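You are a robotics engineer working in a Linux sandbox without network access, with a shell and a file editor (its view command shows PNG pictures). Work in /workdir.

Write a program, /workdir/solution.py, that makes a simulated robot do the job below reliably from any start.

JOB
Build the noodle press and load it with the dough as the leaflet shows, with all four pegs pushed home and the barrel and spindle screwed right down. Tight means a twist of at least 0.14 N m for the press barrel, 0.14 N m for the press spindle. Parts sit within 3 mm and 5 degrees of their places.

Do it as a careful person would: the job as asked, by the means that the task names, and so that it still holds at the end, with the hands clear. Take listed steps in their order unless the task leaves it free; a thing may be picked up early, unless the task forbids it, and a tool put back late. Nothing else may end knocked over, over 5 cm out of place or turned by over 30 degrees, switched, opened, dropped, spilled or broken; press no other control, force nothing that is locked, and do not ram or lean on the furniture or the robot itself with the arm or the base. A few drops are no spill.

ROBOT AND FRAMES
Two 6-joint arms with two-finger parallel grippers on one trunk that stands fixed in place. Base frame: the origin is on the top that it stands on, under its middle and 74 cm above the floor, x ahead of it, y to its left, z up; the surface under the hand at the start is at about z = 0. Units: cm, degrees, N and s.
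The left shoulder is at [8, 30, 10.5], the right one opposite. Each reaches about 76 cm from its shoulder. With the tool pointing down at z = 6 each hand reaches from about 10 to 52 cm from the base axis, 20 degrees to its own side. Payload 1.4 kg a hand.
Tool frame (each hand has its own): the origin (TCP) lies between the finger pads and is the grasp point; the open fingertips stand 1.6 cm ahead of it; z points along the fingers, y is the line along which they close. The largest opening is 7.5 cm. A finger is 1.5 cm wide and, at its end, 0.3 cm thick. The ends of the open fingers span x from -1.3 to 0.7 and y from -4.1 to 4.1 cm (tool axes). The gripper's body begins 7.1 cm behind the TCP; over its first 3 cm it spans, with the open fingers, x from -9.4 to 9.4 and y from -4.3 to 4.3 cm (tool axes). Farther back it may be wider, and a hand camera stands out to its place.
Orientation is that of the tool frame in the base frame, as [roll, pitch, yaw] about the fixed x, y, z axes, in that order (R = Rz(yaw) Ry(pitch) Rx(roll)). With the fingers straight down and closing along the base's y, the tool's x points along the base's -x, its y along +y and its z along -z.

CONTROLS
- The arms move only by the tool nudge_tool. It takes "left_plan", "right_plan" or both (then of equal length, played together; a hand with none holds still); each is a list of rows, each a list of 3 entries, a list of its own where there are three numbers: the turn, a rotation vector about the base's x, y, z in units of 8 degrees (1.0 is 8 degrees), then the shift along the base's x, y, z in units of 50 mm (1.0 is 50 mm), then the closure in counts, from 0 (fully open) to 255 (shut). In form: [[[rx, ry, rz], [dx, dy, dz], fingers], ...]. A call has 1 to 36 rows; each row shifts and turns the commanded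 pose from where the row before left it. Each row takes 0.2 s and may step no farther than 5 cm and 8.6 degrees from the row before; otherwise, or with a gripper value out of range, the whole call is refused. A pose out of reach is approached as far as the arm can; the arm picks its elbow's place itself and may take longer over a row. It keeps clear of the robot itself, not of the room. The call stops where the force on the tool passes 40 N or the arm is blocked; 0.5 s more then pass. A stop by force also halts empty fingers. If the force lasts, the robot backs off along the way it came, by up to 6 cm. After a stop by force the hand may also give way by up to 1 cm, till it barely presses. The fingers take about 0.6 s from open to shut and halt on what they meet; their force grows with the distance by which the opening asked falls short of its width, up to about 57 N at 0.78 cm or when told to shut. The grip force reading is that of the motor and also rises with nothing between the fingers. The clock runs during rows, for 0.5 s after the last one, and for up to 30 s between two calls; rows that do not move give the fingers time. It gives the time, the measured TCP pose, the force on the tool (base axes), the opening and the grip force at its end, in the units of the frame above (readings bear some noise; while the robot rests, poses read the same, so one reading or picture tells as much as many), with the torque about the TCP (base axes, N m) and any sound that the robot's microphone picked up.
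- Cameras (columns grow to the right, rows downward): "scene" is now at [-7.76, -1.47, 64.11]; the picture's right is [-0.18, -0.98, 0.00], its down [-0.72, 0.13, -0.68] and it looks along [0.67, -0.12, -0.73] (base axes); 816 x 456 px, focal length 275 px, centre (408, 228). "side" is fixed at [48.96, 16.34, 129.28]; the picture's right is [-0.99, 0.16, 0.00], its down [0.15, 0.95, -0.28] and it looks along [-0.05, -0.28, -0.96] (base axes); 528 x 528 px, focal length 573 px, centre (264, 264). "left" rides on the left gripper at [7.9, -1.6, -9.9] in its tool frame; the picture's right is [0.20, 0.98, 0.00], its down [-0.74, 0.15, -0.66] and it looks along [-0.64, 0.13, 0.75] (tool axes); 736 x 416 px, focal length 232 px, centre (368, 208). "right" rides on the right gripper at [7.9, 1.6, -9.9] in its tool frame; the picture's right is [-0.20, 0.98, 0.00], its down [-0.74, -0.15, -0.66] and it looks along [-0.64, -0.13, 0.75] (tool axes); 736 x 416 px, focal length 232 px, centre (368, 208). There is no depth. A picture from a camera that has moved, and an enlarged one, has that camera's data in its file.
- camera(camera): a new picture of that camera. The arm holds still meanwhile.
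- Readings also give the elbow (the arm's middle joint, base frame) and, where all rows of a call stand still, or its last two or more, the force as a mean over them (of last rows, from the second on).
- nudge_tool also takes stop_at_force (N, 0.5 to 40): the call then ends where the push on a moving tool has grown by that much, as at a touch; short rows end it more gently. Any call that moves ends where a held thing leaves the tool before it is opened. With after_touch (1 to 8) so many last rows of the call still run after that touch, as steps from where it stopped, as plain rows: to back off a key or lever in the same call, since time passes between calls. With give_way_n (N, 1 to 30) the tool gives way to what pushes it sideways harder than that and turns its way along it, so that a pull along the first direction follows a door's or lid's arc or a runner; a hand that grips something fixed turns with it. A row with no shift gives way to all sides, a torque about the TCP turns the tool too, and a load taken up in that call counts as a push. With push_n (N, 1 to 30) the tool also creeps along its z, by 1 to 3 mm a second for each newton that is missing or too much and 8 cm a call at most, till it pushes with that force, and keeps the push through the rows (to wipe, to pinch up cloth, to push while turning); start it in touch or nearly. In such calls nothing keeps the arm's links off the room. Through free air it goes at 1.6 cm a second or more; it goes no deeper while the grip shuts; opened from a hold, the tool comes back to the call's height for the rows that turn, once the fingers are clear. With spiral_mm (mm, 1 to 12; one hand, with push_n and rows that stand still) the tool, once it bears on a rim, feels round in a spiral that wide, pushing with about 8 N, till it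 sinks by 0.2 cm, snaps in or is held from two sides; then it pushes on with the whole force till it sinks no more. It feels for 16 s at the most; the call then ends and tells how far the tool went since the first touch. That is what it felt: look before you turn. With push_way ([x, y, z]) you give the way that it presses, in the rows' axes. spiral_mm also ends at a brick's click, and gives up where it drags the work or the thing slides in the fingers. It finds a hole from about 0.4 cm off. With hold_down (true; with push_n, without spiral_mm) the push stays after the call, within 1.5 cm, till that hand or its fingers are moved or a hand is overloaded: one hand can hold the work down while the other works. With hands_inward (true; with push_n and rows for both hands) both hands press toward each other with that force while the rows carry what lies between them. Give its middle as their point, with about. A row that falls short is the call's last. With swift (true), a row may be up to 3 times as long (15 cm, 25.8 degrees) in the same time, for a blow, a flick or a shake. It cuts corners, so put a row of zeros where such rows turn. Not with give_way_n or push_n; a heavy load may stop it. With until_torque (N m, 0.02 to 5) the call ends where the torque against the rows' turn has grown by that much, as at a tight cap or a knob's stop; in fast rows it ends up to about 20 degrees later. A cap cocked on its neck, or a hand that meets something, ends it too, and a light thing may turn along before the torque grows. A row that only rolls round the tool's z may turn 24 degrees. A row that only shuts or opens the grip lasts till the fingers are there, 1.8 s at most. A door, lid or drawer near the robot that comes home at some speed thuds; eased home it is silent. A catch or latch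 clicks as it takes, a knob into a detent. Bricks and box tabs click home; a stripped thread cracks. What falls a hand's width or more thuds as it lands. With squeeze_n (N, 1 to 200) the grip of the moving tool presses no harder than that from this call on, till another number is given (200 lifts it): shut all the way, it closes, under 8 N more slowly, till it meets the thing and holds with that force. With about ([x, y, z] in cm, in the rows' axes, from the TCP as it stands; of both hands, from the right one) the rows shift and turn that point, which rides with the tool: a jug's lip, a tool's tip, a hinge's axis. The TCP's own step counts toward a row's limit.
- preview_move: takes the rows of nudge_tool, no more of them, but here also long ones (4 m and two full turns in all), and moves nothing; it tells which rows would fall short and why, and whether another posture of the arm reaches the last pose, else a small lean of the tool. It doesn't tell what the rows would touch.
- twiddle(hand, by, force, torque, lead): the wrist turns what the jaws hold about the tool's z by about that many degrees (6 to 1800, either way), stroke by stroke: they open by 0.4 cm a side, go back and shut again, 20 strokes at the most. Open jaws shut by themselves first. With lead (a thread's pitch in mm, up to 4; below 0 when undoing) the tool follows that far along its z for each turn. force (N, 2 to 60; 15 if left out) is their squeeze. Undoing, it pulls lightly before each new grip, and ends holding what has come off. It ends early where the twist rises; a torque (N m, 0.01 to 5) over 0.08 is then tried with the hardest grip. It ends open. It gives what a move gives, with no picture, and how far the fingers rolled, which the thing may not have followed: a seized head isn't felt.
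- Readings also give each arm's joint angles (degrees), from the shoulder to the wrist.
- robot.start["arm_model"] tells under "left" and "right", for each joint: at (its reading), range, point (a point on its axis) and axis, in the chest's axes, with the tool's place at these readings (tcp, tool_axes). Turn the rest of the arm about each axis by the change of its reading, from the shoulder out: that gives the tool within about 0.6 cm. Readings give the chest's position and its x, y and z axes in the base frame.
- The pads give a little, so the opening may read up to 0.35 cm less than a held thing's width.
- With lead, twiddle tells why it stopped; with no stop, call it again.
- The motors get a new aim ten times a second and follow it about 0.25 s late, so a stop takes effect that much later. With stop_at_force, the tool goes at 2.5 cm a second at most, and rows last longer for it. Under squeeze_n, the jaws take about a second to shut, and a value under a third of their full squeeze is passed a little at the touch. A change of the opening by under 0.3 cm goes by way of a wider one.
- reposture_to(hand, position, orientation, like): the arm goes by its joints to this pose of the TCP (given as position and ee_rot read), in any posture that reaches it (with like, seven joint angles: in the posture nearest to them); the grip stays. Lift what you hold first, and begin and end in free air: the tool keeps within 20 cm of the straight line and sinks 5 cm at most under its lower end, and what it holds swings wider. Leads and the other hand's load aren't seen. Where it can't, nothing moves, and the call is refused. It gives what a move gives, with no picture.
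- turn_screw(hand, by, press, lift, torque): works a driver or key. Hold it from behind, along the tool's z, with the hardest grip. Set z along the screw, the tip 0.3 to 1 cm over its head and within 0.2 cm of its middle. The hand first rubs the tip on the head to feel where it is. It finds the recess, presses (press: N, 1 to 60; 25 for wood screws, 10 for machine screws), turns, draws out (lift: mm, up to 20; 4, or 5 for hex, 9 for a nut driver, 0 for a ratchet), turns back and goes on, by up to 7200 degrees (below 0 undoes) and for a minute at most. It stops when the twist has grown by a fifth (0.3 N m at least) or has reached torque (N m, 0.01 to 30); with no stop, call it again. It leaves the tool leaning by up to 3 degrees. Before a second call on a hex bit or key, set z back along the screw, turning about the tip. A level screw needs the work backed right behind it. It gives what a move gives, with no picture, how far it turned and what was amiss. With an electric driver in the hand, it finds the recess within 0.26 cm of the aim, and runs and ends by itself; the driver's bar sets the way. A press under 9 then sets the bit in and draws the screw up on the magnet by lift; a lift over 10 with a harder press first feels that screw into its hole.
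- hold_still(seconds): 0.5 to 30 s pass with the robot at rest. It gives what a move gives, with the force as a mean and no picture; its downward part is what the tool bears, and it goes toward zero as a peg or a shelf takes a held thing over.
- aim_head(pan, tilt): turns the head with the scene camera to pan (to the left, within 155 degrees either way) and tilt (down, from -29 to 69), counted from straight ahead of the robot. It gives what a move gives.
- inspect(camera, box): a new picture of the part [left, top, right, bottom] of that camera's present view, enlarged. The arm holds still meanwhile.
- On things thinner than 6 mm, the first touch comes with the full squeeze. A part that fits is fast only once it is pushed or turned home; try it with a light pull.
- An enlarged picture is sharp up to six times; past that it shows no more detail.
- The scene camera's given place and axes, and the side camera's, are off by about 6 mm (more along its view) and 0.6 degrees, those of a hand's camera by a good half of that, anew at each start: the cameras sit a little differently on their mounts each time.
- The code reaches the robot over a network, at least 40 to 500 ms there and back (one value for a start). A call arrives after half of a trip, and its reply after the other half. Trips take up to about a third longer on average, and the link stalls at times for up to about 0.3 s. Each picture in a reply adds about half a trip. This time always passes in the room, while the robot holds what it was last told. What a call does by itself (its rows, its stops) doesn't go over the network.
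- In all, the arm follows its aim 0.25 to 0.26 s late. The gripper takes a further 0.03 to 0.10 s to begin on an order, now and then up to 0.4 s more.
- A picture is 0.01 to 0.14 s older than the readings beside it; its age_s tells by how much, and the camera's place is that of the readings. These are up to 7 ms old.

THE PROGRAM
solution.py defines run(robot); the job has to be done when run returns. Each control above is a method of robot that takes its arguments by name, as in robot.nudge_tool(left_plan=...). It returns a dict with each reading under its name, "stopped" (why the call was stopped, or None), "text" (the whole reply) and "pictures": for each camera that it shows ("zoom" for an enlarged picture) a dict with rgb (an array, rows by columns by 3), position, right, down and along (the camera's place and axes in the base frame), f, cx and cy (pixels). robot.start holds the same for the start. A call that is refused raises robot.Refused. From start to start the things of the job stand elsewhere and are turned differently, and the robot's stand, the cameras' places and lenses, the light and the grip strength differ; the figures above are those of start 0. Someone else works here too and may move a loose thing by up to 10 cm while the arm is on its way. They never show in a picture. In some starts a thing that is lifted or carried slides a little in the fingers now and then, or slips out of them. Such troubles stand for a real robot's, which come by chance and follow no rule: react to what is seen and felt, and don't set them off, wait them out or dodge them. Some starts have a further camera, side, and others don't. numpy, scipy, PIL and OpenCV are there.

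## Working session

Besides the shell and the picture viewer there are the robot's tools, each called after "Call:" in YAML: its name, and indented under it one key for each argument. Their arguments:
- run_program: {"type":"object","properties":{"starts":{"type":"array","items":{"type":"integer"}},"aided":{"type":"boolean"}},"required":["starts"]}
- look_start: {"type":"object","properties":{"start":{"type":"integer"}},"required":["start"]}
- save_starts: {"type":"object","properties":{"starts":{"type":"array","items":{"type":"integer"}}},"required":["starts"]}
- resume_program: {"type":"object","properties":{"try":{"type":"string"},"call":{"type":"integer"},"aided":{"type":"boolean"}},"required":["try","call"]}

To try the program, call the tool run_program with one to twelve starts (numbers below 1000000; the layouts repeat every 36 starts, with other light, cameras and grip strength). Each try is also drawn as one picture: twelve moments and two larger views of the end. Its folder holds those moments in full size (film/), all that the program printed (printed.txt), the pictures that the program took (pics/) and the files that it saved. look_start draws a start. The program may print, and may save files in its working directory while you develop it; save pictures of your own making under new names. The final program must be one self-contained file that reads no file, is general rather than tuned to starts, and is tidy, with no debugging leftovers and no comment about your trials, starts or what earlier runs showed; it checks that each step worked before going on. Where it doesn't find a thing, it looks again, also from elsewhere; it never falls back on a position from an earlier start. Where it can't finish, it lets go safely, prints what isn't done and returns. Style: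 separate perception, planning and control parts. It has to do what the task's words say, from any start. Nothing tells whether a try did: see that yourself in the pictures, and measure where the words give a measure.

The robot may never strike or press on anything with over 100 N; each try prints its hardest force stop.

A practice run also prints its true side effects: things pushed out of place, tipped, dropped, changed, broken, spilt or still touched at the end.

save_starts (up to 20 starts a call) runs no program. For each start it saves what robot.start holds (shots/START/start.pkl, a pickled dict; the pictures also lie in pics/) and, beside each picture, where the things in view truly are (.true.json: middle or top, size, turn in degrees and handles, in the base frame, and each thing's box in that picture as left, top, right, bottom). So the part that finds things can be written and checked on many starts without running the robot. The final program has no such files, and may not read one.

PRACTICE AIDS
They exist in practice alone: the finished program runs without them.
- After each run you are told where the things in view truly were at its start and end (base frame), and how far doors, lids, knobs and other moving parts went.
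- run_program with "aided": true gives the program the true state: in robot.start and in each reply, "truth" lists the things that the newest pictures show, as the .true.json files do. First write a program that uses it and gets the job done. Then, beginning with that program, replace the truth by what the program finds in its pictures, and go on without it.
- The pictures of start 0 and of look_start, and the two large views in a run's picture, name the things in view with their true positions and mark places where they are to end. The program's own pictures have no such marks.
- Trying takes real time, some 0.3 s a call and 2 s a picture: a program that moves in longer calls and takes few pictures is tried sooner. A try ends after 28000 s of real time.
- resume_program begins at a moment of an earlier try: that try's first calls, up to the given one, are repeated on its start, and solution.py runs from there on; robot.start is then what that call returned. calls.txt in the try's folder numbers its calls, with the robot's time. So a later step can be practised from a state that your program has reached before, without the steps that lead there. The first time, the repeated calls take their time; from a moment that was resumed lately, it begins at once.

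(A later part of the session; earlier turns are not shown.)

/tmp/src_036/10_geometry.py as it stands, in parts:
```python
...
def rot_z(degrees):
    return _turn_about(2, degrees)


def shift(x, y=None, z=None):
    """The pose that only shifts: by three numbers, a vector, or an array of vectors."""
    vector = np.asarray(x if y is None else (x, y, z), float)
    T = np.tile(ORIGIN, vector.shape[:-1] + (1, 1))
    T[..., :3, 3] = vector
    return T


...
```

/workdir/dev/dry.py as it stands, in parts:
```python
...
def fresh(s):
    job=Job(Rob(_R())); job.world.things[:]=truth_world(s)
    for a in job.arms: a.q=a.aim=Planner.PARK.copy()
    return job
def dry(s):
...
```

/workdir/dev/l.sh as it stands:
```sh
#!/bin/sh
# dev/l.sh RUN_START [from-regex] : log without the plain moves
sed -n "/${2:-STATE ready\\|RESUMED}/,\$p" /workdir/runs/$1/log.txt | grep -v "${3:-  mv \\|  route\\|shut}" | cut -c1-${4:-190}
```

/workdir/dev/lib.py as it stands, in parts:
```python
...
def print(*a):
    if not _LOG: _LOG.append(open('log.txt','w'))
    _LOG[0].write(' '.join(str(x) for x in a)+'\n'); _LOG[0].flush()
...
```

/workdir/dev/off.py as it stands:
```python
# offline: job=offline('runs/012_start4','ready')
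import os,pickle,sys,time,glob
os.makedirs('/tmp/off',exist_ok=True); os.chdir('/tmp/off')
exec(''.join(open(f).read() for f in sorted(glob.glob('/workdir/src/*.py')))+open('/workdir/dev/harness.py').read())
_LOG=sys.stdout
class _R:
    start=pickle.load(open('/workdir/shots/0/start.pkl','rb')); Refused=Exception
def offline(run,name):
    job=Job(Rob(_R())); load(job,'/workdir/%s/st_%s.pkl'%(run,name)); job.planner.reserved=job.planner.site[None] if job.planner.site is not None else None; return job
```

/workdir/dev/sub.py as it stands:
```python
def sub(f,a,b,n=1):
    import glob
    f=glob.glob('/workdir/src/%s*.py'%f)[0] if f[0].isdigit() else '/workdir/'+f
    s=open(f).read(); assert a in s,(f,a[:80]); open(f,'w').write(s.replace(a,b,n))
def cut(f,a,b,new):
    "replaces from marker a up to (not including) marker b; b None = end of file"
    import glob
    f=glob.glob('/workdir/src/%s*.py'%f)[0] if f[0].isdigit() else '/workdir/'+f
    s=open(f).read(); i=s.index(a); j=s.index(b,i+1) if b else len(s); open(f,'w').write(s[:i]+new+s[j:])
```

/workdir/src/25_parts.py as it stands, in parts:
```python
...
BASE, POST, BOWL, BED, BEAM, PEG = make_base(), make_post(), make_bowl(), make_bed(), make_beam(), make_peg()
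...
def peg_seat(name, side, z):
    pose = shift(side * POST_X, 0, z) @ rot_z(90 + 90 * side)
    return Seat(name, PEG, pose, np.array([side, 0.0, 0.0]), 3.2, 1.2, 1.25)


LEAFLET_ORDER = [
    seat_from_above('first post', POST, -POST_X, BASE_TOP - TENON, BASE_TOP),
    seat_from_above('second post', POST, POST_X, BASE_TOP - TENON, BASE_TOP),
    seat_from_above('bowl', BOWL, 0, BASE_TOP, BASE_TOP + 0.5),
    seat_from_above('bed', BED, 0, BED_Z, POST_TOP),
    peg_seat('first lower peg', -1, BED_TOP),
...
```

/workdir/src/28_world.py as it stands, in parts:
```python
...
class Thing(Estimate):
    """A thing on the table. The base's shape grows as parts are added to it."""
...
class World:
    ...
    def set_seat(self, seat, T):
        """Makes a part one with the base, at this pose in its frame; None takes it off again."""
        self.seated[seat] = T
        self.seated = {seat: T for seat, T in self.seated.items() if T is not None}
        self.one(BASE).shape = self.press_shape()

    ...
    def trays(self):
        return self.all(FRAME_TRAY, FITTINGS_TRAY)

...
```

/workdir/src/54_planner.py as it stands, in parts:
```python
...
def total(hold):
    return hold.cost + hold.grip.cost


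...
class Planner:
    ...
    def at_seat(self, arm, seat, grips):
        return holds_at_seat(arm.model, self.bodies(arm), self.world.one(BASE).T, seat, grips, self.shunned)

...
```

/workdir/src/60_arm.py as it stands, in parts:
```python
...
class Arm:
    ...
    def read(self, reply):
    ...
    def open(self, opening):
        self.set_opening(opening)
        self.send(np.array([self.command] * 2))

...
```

```bash
cd /workdir; cat > /tmp/t.py <<'E'
exec(open('/workdir/dev/dry.py').read().split("if __name__")[0])
job=fresh(0); P=job.planner; W=job.world
W.things=W.trays()+[Thing(BASE,shift(34,3,0)@rot_z(94))]
for seat in LEAFLET_ORDER:
    if seat.kind is PEG:
        for d in (2.15,1.9,1.7,1.5,1.3):
            seat.drop=d
            print(seat.name,d,np.min([np.round([total(h) for h in P.at_seat(a,seat,seat.kind.grips)],1) for a in job.arms],0))
    W.set_seat(seat,seat.pose)
E
OMP_NUM_THREADS=1 python /tmp/t.py; sed -n 1,60p src/22_hand.py; grep -h "PUSHED.*peg\|CHECK.*peg" runs/036_start*/log.txt | cut -c1-150
```

```text
first lower peg 2.15 [inf inf inf inf inf 1.6 inf inf inf inf inf inf inf inf inf inf]
first lower peg 1.9 [inf inf inf inf inf 2.2 inf inf inf inf inf inf inf inf inf inf]
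first lower peg 1.7 [inf inf inf inf inf 2.9 inf inf inf inf inf inf inf inf inf inf]
first lower peg 1.5 [inf inf inf inf inf inf inf inf inf inf inf inf inf inf inf inf]
first lower peg 1.3 [inf inf inf inf inf inf inf inf inf inf inf inf inf inf inf inf]
second lower peg 2.15 [inf inf inf inf inf 1.6 inf inf inf inf inf inf inf inf inf inf]
second lower peg 1.9 [inf inf inf inf inf 2.2 inf inf inf inf inf inf inf inf inf inf]
second lower peg 1.7 [inf inf inf inf inf 2.9 inf inf inf inf inf inf inf inf inf inf]
second lower peg 1.5 [inf inf inf inf inf inf inf inf inf inf inf inf inf inf inf inf]
second lower peg 1.3 [inf inf inf inf inf inf inf inf inf inf inf inf inf inf inf inf]
first upper peg 2.15 [inf inf inf inf inf inf inf inf inf inf 2.1 1.1 0.7 inf inf inf]
first upper peg 1.9 [inf inf inf inf inf inf inf inf inf inf 2.2 1.1 0.7 inf inf inf]
first upper peg 1.7 [inf inf inf inf inf inf inf inf inf inf 2.2 1.1 0.9 inf inf inf]
first upper peg 1.5 [inf inf inf inf inf inf inf inf inf inf 2.5 1.4 1.3 inf inf inf]
first upper peg 1.3 [inf inf inf inf inf inf inf inf inf inf 3.2 2.1 2.  inf inf inf]
second upper peg 2.15 [inf inf inf inf inf inf inf inf inf inf inf inf inf 2.2 1.2 0.8]
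second upper peg 1.9 [inf inf inf inf inf inf inf inf inf inf inf inf inf 2.2 1.2 0.8]
second upper peg 1.7 [inf inf inf inf inf inf inf inf inf inf inf inf inf 2.2 1.2 1. ]
second upper peg 1.5 [inf inf inf inf inf inf inf inf inf inf inf inf inf 2.5 1.5 1.4]
second upper peg 1.3 [inf inf inf inf inf inf inf inf inf inf inf inf inf 3.3 2.2 2.1]


# ======================================================================
# Models: the hand and the arm
# ======================================================================

OPEN = 7.5
FINGER_FRONT = [(0.65, 1.55, 0.3), (0.6, -1.2, 0.8), (0.6, -5.2, 2.45), (0.6, -6.2, 2.5)]    # x, z, thickness
FINGER_BACK = [(-0.45, 1.55, 0.3), (-1.4, 0.5, 0.4), (-3.0, -1.25, 0.7), (-6.0, -3.6, 1.6), (-9.4, -4.8, 2.4)]


def finger_outline():
    """The edges of the open fingers that their own camera sees against the background."""
    shape = Shape(0.17)
    for side in (-1, 1):
        for chain in ([(0.594, 0.405, 1.0), (0.623, 0.785, -1.216), (0.597, 2.461, -5.2)],
                      [(-1.4, 0.009, 0.515), (-3.0, 0.106, -1.253), (-5.0, 0.252, -3.5)]):
            points = (np.array(chain) + [0, OPEN / 2, 0]) * [1, side, 1]
                shape.line(a, b)
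        shape.mark([[0.703, side * (OPEN / 2 + 0.214), 1.39]], [0, 1, 0], 4.0)
    shape.corners.append(shape.points)
    return shape


def hand_shape(opening):
    """The hand's bulk, as far as it hides things from cameras."""
    shape = Shape().block((-9.5, -4.4, -8.2), (0.8, 4.4, -6.2)).block((-7.6, -3.2, -20), (-1.2, 3.2, -8.2))
    for side in (-1, 1):
        for outline in (FINGER_FRONT[:2] + FINGER_BACK[:3], FINGER_FRONT[1:] + FINGER_BACK[2:]):
            shape.solid([(x, side * (opening / 2 + t * k), z) for x, z, t in outline for k in (0, 1)])
    return shape


def _finger_points():
    """Points on the edges of the finger on the side of +y, with the hand shut."""
    chains = [along([(x, k * t, z) for x, z, t in edge], spacing)
              for edge, spacing in ((FINGER_FRONT, 1.0), (FINGER_BACK, 1.1)) for k in (0, 1)]
    chains.append(along([(0.6, 2.5, -6), (-9.4, 2.5, -6)], 1.5))
    chains.append(along([(-1.0, 0.75, -1.0), (-3.0, 1.7, -3.6), (-5.0, 2.3, -5.0)], 1.3))
    return np.concatenate(chains)


FINGER_POINTS = _finger_points()
PALM_BALLS = np.concatenate([      # x, y, z, radius
    along([(0, -3.6, -7.2, 1), (0, 3.6, -7.2, 1), (-8.7, 3.6, -7.2, 1), (-8.7, -3.6, -7.2, 1),
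           (-1.5, -3.6, -7.2, 1)], 2),
    along([(-4.4, 0, -10, 3.3), (-4.4, 0, -17, 3.3)], 2.5), [(-8, 0, -9.2, 2)]])
LINK_BALLS = {      # by the joint that carries them
    1: along([(0, 0, 13, 4.3), (-1, 0, 26.4, 5.2)], 5),
    2: along([(-5, 0, 1, 4.8), (-6, 0, 12, 3.9), (-6, 0, 24.5, 3.9)], 4),
    3: np.array([(0, 0, 3.5, 4.0), (0, 0, 7.4, 3.8), (-4.5, 0, 7.4, 3.9), (-7.5, 0, 7.4, 3.9)])}


def camera_balls(place):
    """Balls round a hand camera at this place in the tool frame, and round its stalk."""
    centre = np.asarray(place) + [0.7, 0, -0.8]
    return np.r_[along([(0, 0, -11.8, 0.9), np.r_[centre + [-1.5, 0, -0.3], 0.9]], 2), [np.r_[centre, 1.7]]]


#412 t869  PUSHED first lower peg True dist 1.99
#418 t876   CHECK k0418 first lower peg q mera=0.55 sure=0.64 sure=0.86 [0.05 -0.06 0.07 | -0.2 1.6 0.2] (-10.10 -0.06 10.57 y0.2 t1.6)
#469 t1006  PUSHED second lower peg True dist 2.43
#475 t1013   CHECK k0475 second lower peg q mera=0.75 sure=0.60 sure=0.80 [0.33 -0.08 -0.25 | -0.4 -6.2 0.1] (10.48 -0.08 10.25 y-179.9 t6.2)
#803 t1710  PUSHED first upper peg True dist 2.16
#809 t1717   CHECK k0809 first upper peg q mera=0.65 sure=0.74 sure=0.85 [-0.21 -0.04 0.03 | -0.4 0.3 -1.1] (-10.36 -0.04 23.43 y-1.1 t0.4)
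#853 t1828  PUSHED second upper peg True dist 2.44
#859 t1834   CHECK k0859 second upper peg q mera=0.62 sure=0.52 sure=0.77 [0.54 0.04 0.08 | 2.4 4.5 0.7] (10.69 0.04 23.48 y-179.2 t5.1)
#317 t804  PUSHED first lower peg True dist 2.38
#323 t812   CHECK k0323 first lower peg q mera=0.71 sure=0.57 sure=0.83 [-0.28 -0.06 0.06 | -0.5 0.4 -1.8] (-10.43 -0.06 10.56 y-1.8 t0.6)
#388 t974  PUSHED second lower peg True dist 2.24
#394 t982   CHECK k0394 second lower peg q mera=0.70 sure=0.63 sure=0.80 [-0.03 -0.22 -0.32 | 0.5 -8.3 4.0] (10.12 -0.22 10.18 y-176.0 t8.3)
#774 t1957  PUSHED first upper peg True dist 2.30
#780 t1965   CHECK k0780 first upper peg q mera=0.67 sure=0.63 sure=0.85 [-0.15 -0.11 -0.05 | 1.7 0.7 -0.8] (-10.30 -0.11 23.35 y-0.8 t1.9)
#826 t2089  PUSHED second upper peg True dist 1.91
#832 t2097   CHECK k0832 second upper peg q mera=0.66 sure=0.65 sure=0.81 [-0.07 0.23 0.10 | 0.6 -0.8 -0.2] (10.08 0.23 23.50 y179.8 t1.0)
#197 t489  PUSHED first lower peg True dist 2.30
#203 t495   CHECK k0203 first lower peg q mera=0.74 sure=0.71 sure=0.83 [-0.10 0.19 0.06 | -0.2 0.2 -2.6] (-10.25 0.19 10.56 y-2.6 t0.3)
#250 t615  PUSHED second lower peg True dist 2.26
#256 t622   CHECK k0256 second lower peg q mera=0.80 sure=0.67 sure=0.84 [0.56 -0.10 0.06 | -0.9 3.8 0.1] (10.71 -0.10 10.56 y-179.9 t3.9)
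#327 t666  PUSHED first lower peg True dist 2.29
#333 t673   CHECK k0333 first lower peg q mera=0.71 sure=0.62 sure=0.73 [-0.01 -0.04 0.04 | -1.2 -0.4 0.4] (-10.16 -0.04 10.54 y0.4 t1.3)
#362 t746  PUSHED second lower peg True dist 2.36
#368 t752   CHECK k0368 second lower peg q mera=0.76 sure=0.71 sure=0.82 [0.26 -0.01 -0.30 | 0.1 -8.5 1.3] (10.41 -0.01 10.20 y-178.7 t8.5)
#742 t1505  PUSHED first upper peg True dist 2.24
#748 t1511   CHECK k0748 first upper peg q mera=0.72 sure=0.83 sure=0.85 [-0.05 -0.06 -0.02 | 1.6 0.5 -0.3] (-10.20 -0.06 23.38 y-0.3 t1.7)
#795 t1614  PUSHED second upper peg True dist 2.26
#801 t1621   CHECK k0801 second upper peg q mera=0.74 sure=0.76 sure=0.87 [0.08 -0.04 -0.03 | 1.7 -0.7 -1.1] (10.23 -0.04 23.37 y178.9 t1.8)
```

```bash
cd /workdir; python - <<'E'
exec(open('/workdir/dev/sub.py').read())
sub('25',"3.2, 1.2, 1.25)","3.2, 1.8, 0.65)")
E
export OMP_NUM_THREADS=1; (python dev/dry.py 0 1 2 3 4 5 6 7 8 9 10 11 12 > /tmp/d1.txt 2>&1 &) ; python dev/dry.py 13 14 15 16 17 18 19 20 21 22 23 24 25 > /tmp/d2.txt 2>&1; sleep 15; cat /tmp/d1.txt /tmp/d2.txt | cut -c1-260
```

```text
0  (33.50 -9.00 0.00 y77.3 cpu14 baser3 postL1 postL1 bowlR1 bedR1 pegR5R3p1 pegR6L3p0 dieR1 barrR0t45/4 dougR1 plunR1 beamR4 pegR2p1 pegR5L1p0 spinR0t90/2 cpu 22
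1  (33.50 10.00 0.00 y104.0 cpu12 basel0 postL1 postL1 bowlL1 bedL1 pegR5p0 pegL3p1 dieR1 barrR0t45/4 dougR2 plunR1 beamL1 pegR2p0 pegR5L2p1 spinR1t90/2 cpu 17
2  (33.50 -8.00 0.00 y78.6 cpu15 off:die baser0 postL1 postL1 bowlR1 bedL4L1 pegR7L3p0 pegR3p1 dieR1 barrR0t45/4 dougR1 plunL1 beamL4R2 pegR4L1p0 pegR1p1 spinR1t90/2 cpu 29
3  (36.50 11.00 0.00 y103.9 cpu11 off:die basel0 postL1 postL2 bowlR1 bedL0 pegR6L4p1 pegL6R3p0 dieL1 barrL0t45/4 dougR2 plunL0 beamL3 pegL2p1 pegR1p0 spinR2t90/2 cpu 23
4  (33.50 5.00 0.00 y97.2 cpu16 off:bowl off:bed basel2 postL3L0 postL4L0 bowlL1 bedL0 pegL6p1 pegR5p0 dieR1 barrR0t45/4 dougR1 plunR1 beamL2 pegR4L1p1 pegR4p0 spinR1t90/2 cpu 29
5  (33.50 10.00 0.00 y104.0 cpu13 basel0 postL1 postL1 bowlR1 bedL1 pegR4p0 pegL4p1 dieL1 barrR0t45/4 dougR2 plunL1 beamL1 pegR1p0 pegR4L1p1 spinR1t90/2 cpu 17
6  (36.50 1.00 0.00 y101.3 cpu16 off:beam basel2 postL1 postL1 bowlR1 bedL1 pegR6L3p0 pegR4p0 dieR1 barrR0t45/4 dougR1 plunR0 beamL1 pegR4L1p0 pegR2p0 spinR1t90/2 cpu 26
7  (35.00 14.00 0.00 y108.0 cpu9 basel0 postL1 postL1 bowlR1 bedL0 pegR3p0 pegR6L3p1 dieL1 barrL0t45/4 dougL2 plunL1 beamL2 pegR1p0 pegL1p1 spinL1t90/2 cpu 15
8  (36.50 15.00 0.00 y108.3 cpu10 off:plunger basel0 postL5R1 postL1 bowlR1 bedL1 pegL3p1 pegR4p0 dieL1 barrL0t45/4 dougL2 plunL0 beamL2 pegR4L1p1 pegR3R1p0 spinL1t90/2 cpu 23
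9  (33.50 5.00 0.00 y97.2 cpu16 basel0 postL1 postL1 bowlR1 bedL1 pegR6R3p0 pegL5p1 dieR1 barrR0t45/4 dougR2 plunL1 beamL1 pegR3R1p0 pegR4L1p1 spinR1t90/2 cpu 27
10  (33.50 10.00 0.00 y104.0 cpu12 off:bowl off:plunger basel3 postL1 postL1 bowlL1 bedL1 pegL3p1 pegR6R3p0 dieL1 barrR0t45/4 dougR2 plunL0 beamL1 pegL1p1 pegR2p0 spinR1t90/2 cpu 22
11  (36.50 15.00 0.00 y108.3 cpu9 off:beam basel0 postL1 postL2 bowlR1 bedL1 pegL6R3p0 pegL5L3p1 dieL1 barrL0t45/4 dougR2 plunL0 beamL2 pegR1p0 pegL1p1 spinR3L1t90/2 cpu 20
12  (35.00 2.00 0.00 y102.8 cpu12 basel1 postL1 postL1 bowlR1 bedL1 pegL5p1 pegR6R3p1 dieR1 barrR0t45/4 dougR1 plunR0 beamL3 pegR5L1p1 pegR2p0 spinR1t90/2 cpu 18
13  (33.50 -7.00 0.00 y80.0 cpu15 baser0 postL1 postL1 bowlR1 bedL1 pegR3p1 pegR6L3p0 dieR1 barrR0t45/4 dougR1 plunR0 beamR2 pegR3R1p1 pegR4L1p0 spinR0t90/2 cpu 24
14  (36.50 -4.00 0.00 y74.8 cpu15 baser0 postL1 postL1 bowlR1 bedL0 pegR4p0 pegR7L4p0 dieL1 barrR0t45/4 dougR2 plunL0 beamL4R1 pegR2p0 pegR7L1p0 spinR0t90/2 cpu 23
15  (33.50 1.00 0.00 y81.5 cpu17 basel0 postL1 postL1 bowlR1 bedL1 pegR3p1 pegL5p1 dieL1 barrR0t45/4 dougR2 plunL0 beamL4 pegR4R1p1 pegR4L1p1 spinR3t90/2 cpu 25
16  (36.50 10.00 0.00 y102.7 cpu12 basel1 postL1 postL2 bowlR1 bedL0 pegR4p0 pegR6L3p1 dieR2 barrR0t45/4 dougR2 plunL0 beamL2 pegR3R1p0 pegR4L1p1 spinR2t90/2 cpu 23
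17  (36.50 -11.00 0.00 y76.1 cpu12 baser2 postL1 postL1 bowlL1 bedR1 pegR3p1 pegR6L3p0 dieR1 barrR0t45/4 dougR1 plunR0 beamL4R2 pegR1p1 pegR3L1p0 spinR1t90/2 cpu 20
18  (33.50 0.00 0.00 y80.0 cpu16 basel1 postL1 postL3 bowlR1 bedL0 pegR6L3p1 pegR6R3p1 dieR1 barrR1t45/4 dougR2 plunL0 beamL4R1 pegR3L1p1 pegR2p1 spinR1t90/2 cpu 28
19  (30.50 1.00 0.00 y81.6 cpu14 off:bed basel1 postL1 postL1 bowlR1 bedL0 pegR5R3p1 pegR7L3p1 dieR1 barrR1t45/4 dougR2 plunR1 beamL2 pegR4R2p1 pegR5L1p1 spinR0t90/2 cpu 29
20  (33.50 -12.00 0.00 y73.5 cpu12 baser1 postL1 postL1 bowlR1 bedR1 pegR6L3p0 pegR3p1 dieR1 barrR0t45/4 dougR1 plunR0 beamR2 pegR4L1p0 pegR5R1p1 spinR1t90/2 cpu 21
21  (36.50 4.00 0.00 y105.2 cpu16 off:plunger basel0 postL1 postL1 bowlL1 bedL1 pegR5p0 pegL3p0 dieR1 barrR0t45/4 dougR1 plunR1 beamL1 pegR3R1p0 pegR4L1p0 spinR1t90/2 cpu 27
22  (33.50 10.00 0.00 y104.0 cpu13 basel0 postL1 postL1 bowlR1 bedL0 pegR4p0 pegL3p1 dieL1 barrR0t45/4 dougR2 plunR1 beamL4L1 pegR2p0 pegL2p1 spinR1t90/2 cpu 17
23  (32.00 2.00 0.00 y83.1 cpu15 basel0 postL1 postL1 bowlR1 bedL0 pegR6L3p1 pegR5R3p1 dieL1 barrR1t45/4 dougR2 plunR1 beamL3 pegL2p1 pegR5R2p1 spinR1t90/2 cpu 26
24  (35.00 -2.00 0.00 y77.2 cpu13 baser0 postL1 postL1 bowlR1 bedL0 pegR6L4p0 pegR4p1 dieR1 barrR0t45/4 dougR2 plunR1 beamL4R1 pegR4L1p0 pegR4R1p1 spinR0t90/2 cpu 21
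25  (32.00 0.00 0.00 y100.0 cpu13 baser0 postL0 postL1 bowlR1 bedR2 pegR4p1 pegR6L3p1 dieL1 barrR0t45/4 dougR1 plunR0 beamL2 pegR1p1 pegR5L2p1 spinR1t90/2 cpu 18
```

```bash
cd /workdir; grep -h "PLAN.* post" runs/03[3-6]*/log.txt | cut -c1-170; dev/l.sh 036_start8 "STATE base" | head -40
```

```text
#63 t202  PLAN left post (48.61 14.08 0.56 y-94.1 t0.1) cost 1.3 grip 0 tool tilt 60 head -4 put None cpu 0.0
#115 t298  PLAN left post (49.27 23.12 0.52 y85.9 t0.2) cost 1.3 grip 0 tool tilt 60 head -4 put None cpu 0.0
#194 t443  PLAN left post (16.50 0.00 0.00 y160.0 t0.0) cost 7.2 grip 0 tool tilt 60 head -110 put (51.50 38.50 0.00 y40.0 t0.0) cpu 0.6
#208 t482  PLAN left post (51.50 38.50 0.00 y-140.0 t0.0) cost 2.8 grip 2 tool tilt 65 head -50 put None cpu 0.0
#94 t314  PLAN left post (52.90 56.74 0.50 y92.8 t0.2) cost 0.8 grip 2 tool tilt 65 head 3 put None cpu 0.0
#108 t327  PLAN left post (53.31 47.81 0.48 y92.7 t0.2) cost 1.2 grip 2 tool tilt 65 head 3 put None cpu 0.0
#132 t394  PLAN left post (52.83 56.66 0.52 y92.8 t0.2) cost 0.6 grip 2 tool tilt 65 head 3 put None cpu 0.0
#146 t406  PLAN left post (52.79 56.64 0.54 y92.9 t0.2) cost 2.8 grip 6 tool tilt 75 head 3 put None cpu 0.0
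#177 t470  PLAN left post (55.00 14.00 0.00 y-100.0 t0.0) cost 2.2 grip 0 tool tilt 60 head -10 put None cpu 0.0
#82 t221  PLAN left post (47.46 56.95 0.51 y91.3 t0.1) cost 1.3 grip 0 tool tilt 60 head 1 put None cpu 0.0
#104 t251  PLAN left post (47.47 56.95 0.51 y91.2 t0.1) cost 1.3 grip 0 tool tilt 60 head 1 put None cpu 0.0
#115 t266  PLAN left post (47.54 47.97 0.56 y-89.0 t0.1) cost 1.3 grip 0 tool tilt 60 head 1 put None cpu 0.0
#141 t323  PLAN left post (47.44 56.91 0.52 y91.3 t0.2) cost 2.3 grip 0 tool tilt 60 head 1 put None cpu 0.0
#60 t184  PLAN left post (48.30 15.46 0.52 y90.1 t0.1) cost 1.3 grip 0 tool tilt 60 head 0 put None cpu 0.0
#90 t249  PLAN left post (48.31 24.47 0.53 y90.1 t0.2) cost 1.3 grip 0 tool tilt 60 head 0 put None cpu 0.0
#67 t179  PLAN left post (49.27 62.83 0.56 y-84.1 t0.2) cost 0.6 grip 2 tool tilt 65 head 6 put None cpu 0.0
#81 t191  PLAN left post (50.16 53.98 0.50 y95.3 t0.3) cost 0.8 grip 2 tool tilt 65 head 5 put None cpu 0.0
#95 t207  PLAN left post (47.17 62.51 0.58 y-81.4 t0.3) cost 2.8 grip 2 tool tilt 65 head 9 put None cpu 0.0
#119 t239  PLAN left post (50.10 53.93 0.50 y95.4 t0.4) cost 2.9 grip 6 tool tilt 75 head 6 put None cpu 0.0
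#86 t215  PLAN left post (49.47 55.82 0.61 y-96.1 t0.3) cost 0.9 grip 2 tool tilt 65 head -6 put None cpu 0.0
#100 t226  PLAN left post (48.50 47.02 0.51 y83.2 t0.3) cost 1.1 grip 2 tool tilt 65 head -7 put None cpu 0.0
#131 t286  PLAN left post (49.40 55.75 0.65 y-96.1 t0.3) cost 2.9 grip 6 tool tilt 75 head -6 put None cpu 0.0
#160 t328  PLAN left post (58.50 28.00 0.00 y-120.0 t0.0) cost 3.3 grip 8 tool tilt 90 head -30 put None cpu 0.0
#193 t382  PLAN left post (58.50 28.00 0.00 y-120.0 t0.0) cost 4.5 grip 2 tool tilt 65 head -30 put (41.00 -14.00 0.50 y80.0 t0.0) cpu 0.8
#210 t429  PLAN right post (41.00 -14.00 0.50 y-100.0 t0.0) cost 1.3 grip 2 tool tilt 65 head -10 put None cpu 0.0
#225 t448  PLAN right post (40.76 -14.09 0.54 y-99.9 t0.3) cost 3.8 grip 2 tool tilt 65 head -10 put None cpu 0.0
#86 t215 STATE base real 778
#86 t215  PLAN left post (49.47 55.82 0.61 y-96.1 t0.3) cost 0.9 grip 2 tool tilt 65 head -6 put None cpu 0.0
#88 t219   LOOK k0088 left True q mera=0.80 sure=0.76 tool [0.19 -0.04 -0.02 | 0.0 0.1 0.1] post[-1.82 0.08 0.03 | -0.0 0.0 2.4]  cpu 0.1
#88 t219 MISHAP Mishap the post is not as it was approach < pick < make < take_for < fit_part < insist
#100 t226   REVIEW missing [] cpu 0.5
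#100 t226   FOUND [] cpu 0.0
#100 t226  PLAN left post (48.50 47.02 0.51 y83.2 t0.3) cost 1.1 grip 2 tool tilt 65 head -7 put None cpu 0.0
#102 t234   LOOK k0102 left True q mera=0.78 sure=0.82 tool [0.00 -0.08 0.07 | -0.2 0.2 -0.1] post[-0.38 0.01 0.03 | 0.5 -0.1 2.6]  cpu 0.1
#109 t250   LOOK k0109 left True q held=0.74 mera=0.77 sure=0.78 tool [-0.02 -0.25 -0.09 | 0.2 -0.0 0.0] base[-0.13 -0.18 -0.01 | 0.0 -0.1 -0.1] held [-0.09 -0.02 0.18 | -0.1 0.1 0.1] cpu 0.
#112 t252   LOOK k0112 left True q held=0.77 mera=0.77 sure=0.79 tool [-0.02 -0.08 -0.03 | 0.0 -0.0 -0.0] base[0.00 -0.06 0.00 | -0.0 -0.1 0.0] held [0.08 -0.01 -0.16 | 0.2 4.0 -0.4] cpu 0.2
#115 t256   LOOK k0115 left True q held=0.80 mera=0.77 sure=0.79 tool [-0.01 -0.06 -0.01 | -0.0 -0.0 0.0] base[-0.05 -0.09 -0.02 | -0.0 -0.0 -0.0] held [0.01 -0.01 -0.01 | 0.0 0.3 -0.1] cpu 
#118 t258   LOOK k0118 left True q held=0.79 mera=0.77 sure=0.73 tool [-0.00 -0.04 -0.01 | 0.0 -0.0 -0.0] base[-0.01 -0.01 -0.01 | -0.0 -0.0 0.1] held [0.01 -0.01 -0.01 | 0.0 0.2 -0.1] cpu 0
#124 t273  PUSHED first post True dist 0.06
#129 t280   CHECK k0129 first post q mera=0.78 sure=0.77 sure=0.82 [-0.02 -0.09 0.02 | 0.7 0.3 0.2] (-8.02 -0.09 0.72 y-179.8 t0.8)
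#131 t286 STATE s00 real 894
#131 t286  PLAN left post (49.40 55.75 0.65 y-96.1 t0.3) cost 2.9 grip 6 tool tilt 75 head -6 put None cpu 0.0
#133 t290   LOOK k0133 left True q mera=0.79 sure=0.85 tool [-0.00 -0.00 0.17 | 0.0 0.0 -0.0] post[0.23 0.02 -0.01 | -0.0 -0.0 -1.0]  cpu 0.1
#141 t307   LOOK k0141 left False q held=0.83 HEAD [0.79, 0.0] tool [0.00 0.00 0.00 | 0.0 0.0 0.0]  held [-0.08 -0.06 0.01 | -0.2 -1.3 -0.2] cpu 0.1
#141 t307 MISHAP Mishap the second post and its place are not both in sight line_up < insert < fit_part < insist
#144 t315   LOOK k0144 left True q held=0.84 mera=0.00 tool [0.00 0.00 0.00 | 0.0 0.0 0.0]  held [0.03 0.03 0.05 | 0.5 1.0 0.1] cpu 0.0
#160 t328   REVIEW missing [] cpu 0.4
#160 t328   FOUND [] cpu 0.0
#160 t328  PLAN left post (58.50 28.00 0.00 y-120.0 t0.0) cost 3.3 grip 8 tool tilt 90 head -30 put None cpu 0.0
#162 t338   LOOK k0162 left True q mera=0.80 sure=0.84 tool [-0.01 -0.00 0.06 | 0.1 -0.1 0.0] post[0.17 0.42 -0.00 | 0.2 -0.1 5.1]  cpu 0.1
#164 t341   LOOK k0164 left True q mera=0.76 sure=0.85 tool [0.00 0.01 -0.02 | 0.0 0.0 0.0] post[-0.04 -0.15 0.01 | -0.1 0.0 -4.7]  cpu 0.1
#166 t344   LOOK k0166 left True q mera=0.80 sure=0.85 tool [-0.00 -0.01 0.04 | -0.0 0.1 -0.0] post[0.07 0.30 -0.01 | 0.0 -0.1 4.8]  cpu 0.1
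#174 t360   LOOK k0174 left False q held=0.84 HEAD [0.77, 0.0] tool [0.00 0.00 0.00 | 0.0 0.0 0.0]  held [-0.02 -0.09 0.14 | -0.8 0.0 -0.2] cpu 0.1
#174 t360 MISHAP Mishap the second post and its place are not both in sight line_up < insert < fit_part < insist
#177 t368   LOOK k0177 left True q held=0.85 mera=0.00 tool [0.00 0.00 0.00 | 0.0 0.0 0.0]  held [0.01 -0.01 -0.04 | 0.0 0.2 -0.1] cpu 0.0
#193 t382   REVIEW missing [] cpu 0.3
#193 t382   FOUND [] cpu 0.0
#193 t382  PLAN left post (58.50 28.00 0.00 y-120.0 t0.0) cost 4.5 grip 2 tool tilt 65 head -30 put (41.00 -14.00 0.50 y80.0 t0.0) cpu 0.8
#195 t392   LOOK k0195 left True q mera=0.73 sure=0.79 tool [-0.07 -0.03 0.01 | -0.1 0.0 0.0] post[-0.12 -0.01 -0.02 | 0.0 -0.0 2.4]  cpu 0.1
#204 t417   LOOK k0204 left True q held=0.84 mera=0.81 tool [0.17 -0.12 -0.02 | -0.0 -0.1 -0.0]  held [-0.17 -0.02 0.20 | 1.1 0.3 0.3] cpu 0.1
#210 t429  PLAN right post (41.00 -14.00 0.50 y-100.0 t0.0) cost 1.3 grip 2 tool tilt 65 head -10 put None cpu 0.0
#213 t440   LOOK k0213 right True q mera=0.66 sure=0.87 tool [0.16 0.10 -0.25 | 0.0 0.1 0.3] post[-2.05 0.37 -0.00 | -0.1 0.0 -4.0]  cpu 0.1
#213 t440 MISHAP Mishap the post is not as it was approach < pick < make < take_for < fit_part < insist
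#225 t448   REVIEW missing [] cpu 0.4
#225 t448   FOUND [] cpu 0.0
#225 t448  PLAN right post (40.76 -14.09 0.54 y-99.9 t0.3) cost 3.8 grip 2 tool tilt 65 head -10 put None cpu 0.0
```

```bash
cd /workdir; grep -n "holds_on_table\|\.rests\|lying\|spot_for\|\.spots(" src/*.py dev/harness.py dev/dry.py; sed -n 20,155p src/10_geometry.py | grep -A3 "^def " | grep "def \|\"\"\""; grep -n "^class\|    def \|^def " src/20_shapes.py src/35_calibration.py
```

```text
src/25_parts.py:29:    def __init__(self, name, shape, colour, period, grips=(), spare=(), lying=(), weight=0.0, squeeze=200.0, give=0.0):
src/25_parts.py:34:        self.rests = [ORIGIN] + [self.laid(turn) for turn in lying]
src/32_finder.py:167:        for lying, good in ((False, 0.54), (True, 0.6)):
src/32_finder.py:170:                for rest in kind.rests[1:] if lying else kind.rests[:1]:
src/52_holds.py:76:def holds_on_table(model, bodies, kind, T, grips, shunned=(), askew=False):
src/54_planner.py:44:        return holds_on_table(arm.model, self.bodies(arm, [part]), part.kind, T, grips, self.shunned, askew)
src/54_planner.py:182:        poses, cost = self.spots(part, away_from_site)
src/54_planner.py:202:    def spot_for(self, arm):
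src/54_planner.py:205:        poses, cost = self.spots(part, -20 if part.kind is BASE else 1.5)
src/70_skills.py:96:                self.put_down(arm, self.planner.spot_for(arm))
def _turn_about(axis, degrees):
def rot_x(degrees):
def rot_y(degrees):
def rot_z(degrees):
def shift(x, y=None, z=None):
    """The pose that only shifts: by three numbers, a vector, or an array of vectors."""
def inverse(T):
def apply(T, points):
    """Points carried by a pose, or by each of many poses."""
def unit(v):
def length(v):
def wrap(degrees, period=360.0):
def azimuth(v):
def yaw_of(T):
def angle_between(a, b):
def tilt_of(T):
def level(T):
    """The pose with the same origin and heading, standing upright."""
def moved(T, step):
    """T turned about its origin by step[:3] (radians) and shifted by step[3:]; either may be many."""
def step_between(A, B):
    """The step that moves pose A to pose B."""
def distance_between(A, B):
    """How far two poses lie apart: cm and degrees."""
def straight(A, B, spacing=1.0):
    """Poses on the straight way from A to B, without A; three degrees count as one cm."""
def turned_about(point, axis, degrees):
    """The motion, or motions, that turn the world about an axis through a point."""
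def spread(turn, move):
    """Covariance of a step from standard deviations in degrees and cm."""
def carried_over(cov, offset):
    """The covariance of a step for a point that lies at an offset from the one that it is given for."""
def along(corners, spacing):
    """Points on a chain of straight lines, no farther apart than spacing."""
src/20_shapes.py:7:def rectangle(hx, hy, z, x=0.0, y=0.0):
src/20_shapes.py:11:class Shape:
src/20_shapes.py:14:    def __init__(self, spacing=0.3):
src/20_shapes.py:24:    def solid(self, corners):
src/20_shapes.py:30:    def block(self, low, high):
src/20_shapes.py:33:    def _stack(self, rims, heights):
src/20_shapes.py:39:    def mark(self, points, tangents, weight):
src/20_shapes.py:45:    def line(self, a, b, weight=1.0):
src/20_shapes.py:51:    def loop(self, corners, weight=1.0):
src/20_shapes.py:55:    def ring(self, radius, z, weight=1.0, frame=ORIGIN):
src/20_shapes.py:62:    def loft(self, sections, frame=ORIGIN, weight=1.0):
src/20_shapes.py:78:    def lathe(self, profile, frame=ORIGIN):
src/20_shapes.py:90:    def joined(self, other, T):
src/20_shapes.py:101:    def edges(self, eye):
src/20_shapes.py:118:    def on_outline(self, eye, points, tangents):
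src/20_shapes.py:123:    def visible_edges(self, eye, count):
src/20_shapes.py:131:    def hides(self, eye, points, grow=-0.02):
src/20_shapes.py:149:    def bounds(self):
src/20_shapes.py:156:    def vertices(self):
src/20_shapes.py:159:    def middle(self):
src/20_shapes.py:163:    def skin(self, spacing):
src/20_shapes.py:172:    def core(self, count, size=0.75):
src/20_shapes.py:184:class Obstacles:
src/20_shapes.py:188:    def __init__(self, bodies):
src/20_shapes.py:194:    def gap(self, centres, radii=0.0):
src/35_calibration.py:7:class ArmModel:
src/35_calibration.py:15:    def __init__(self, side):
src/35_calibration.py:27:    def _footing(self, state):
src/35_calibration.py:30:    def _bend(self, q, state):
src/35_calibration.py:33:    def frames(self, q, state=None):
src/35_calibration.py:39:    def tool(self, q):
src/35_calibration.py:42:    def solve(self, T):
src/35_calibration.py:49:    def _slopes(self, q):
src/35_calibration.py:55:    def camera(self, q):
src/35_calibration.py:59:    def learn(self, q, camera):
src/35_calibration.py:68:    def travel(self, q_from, q_to):
```

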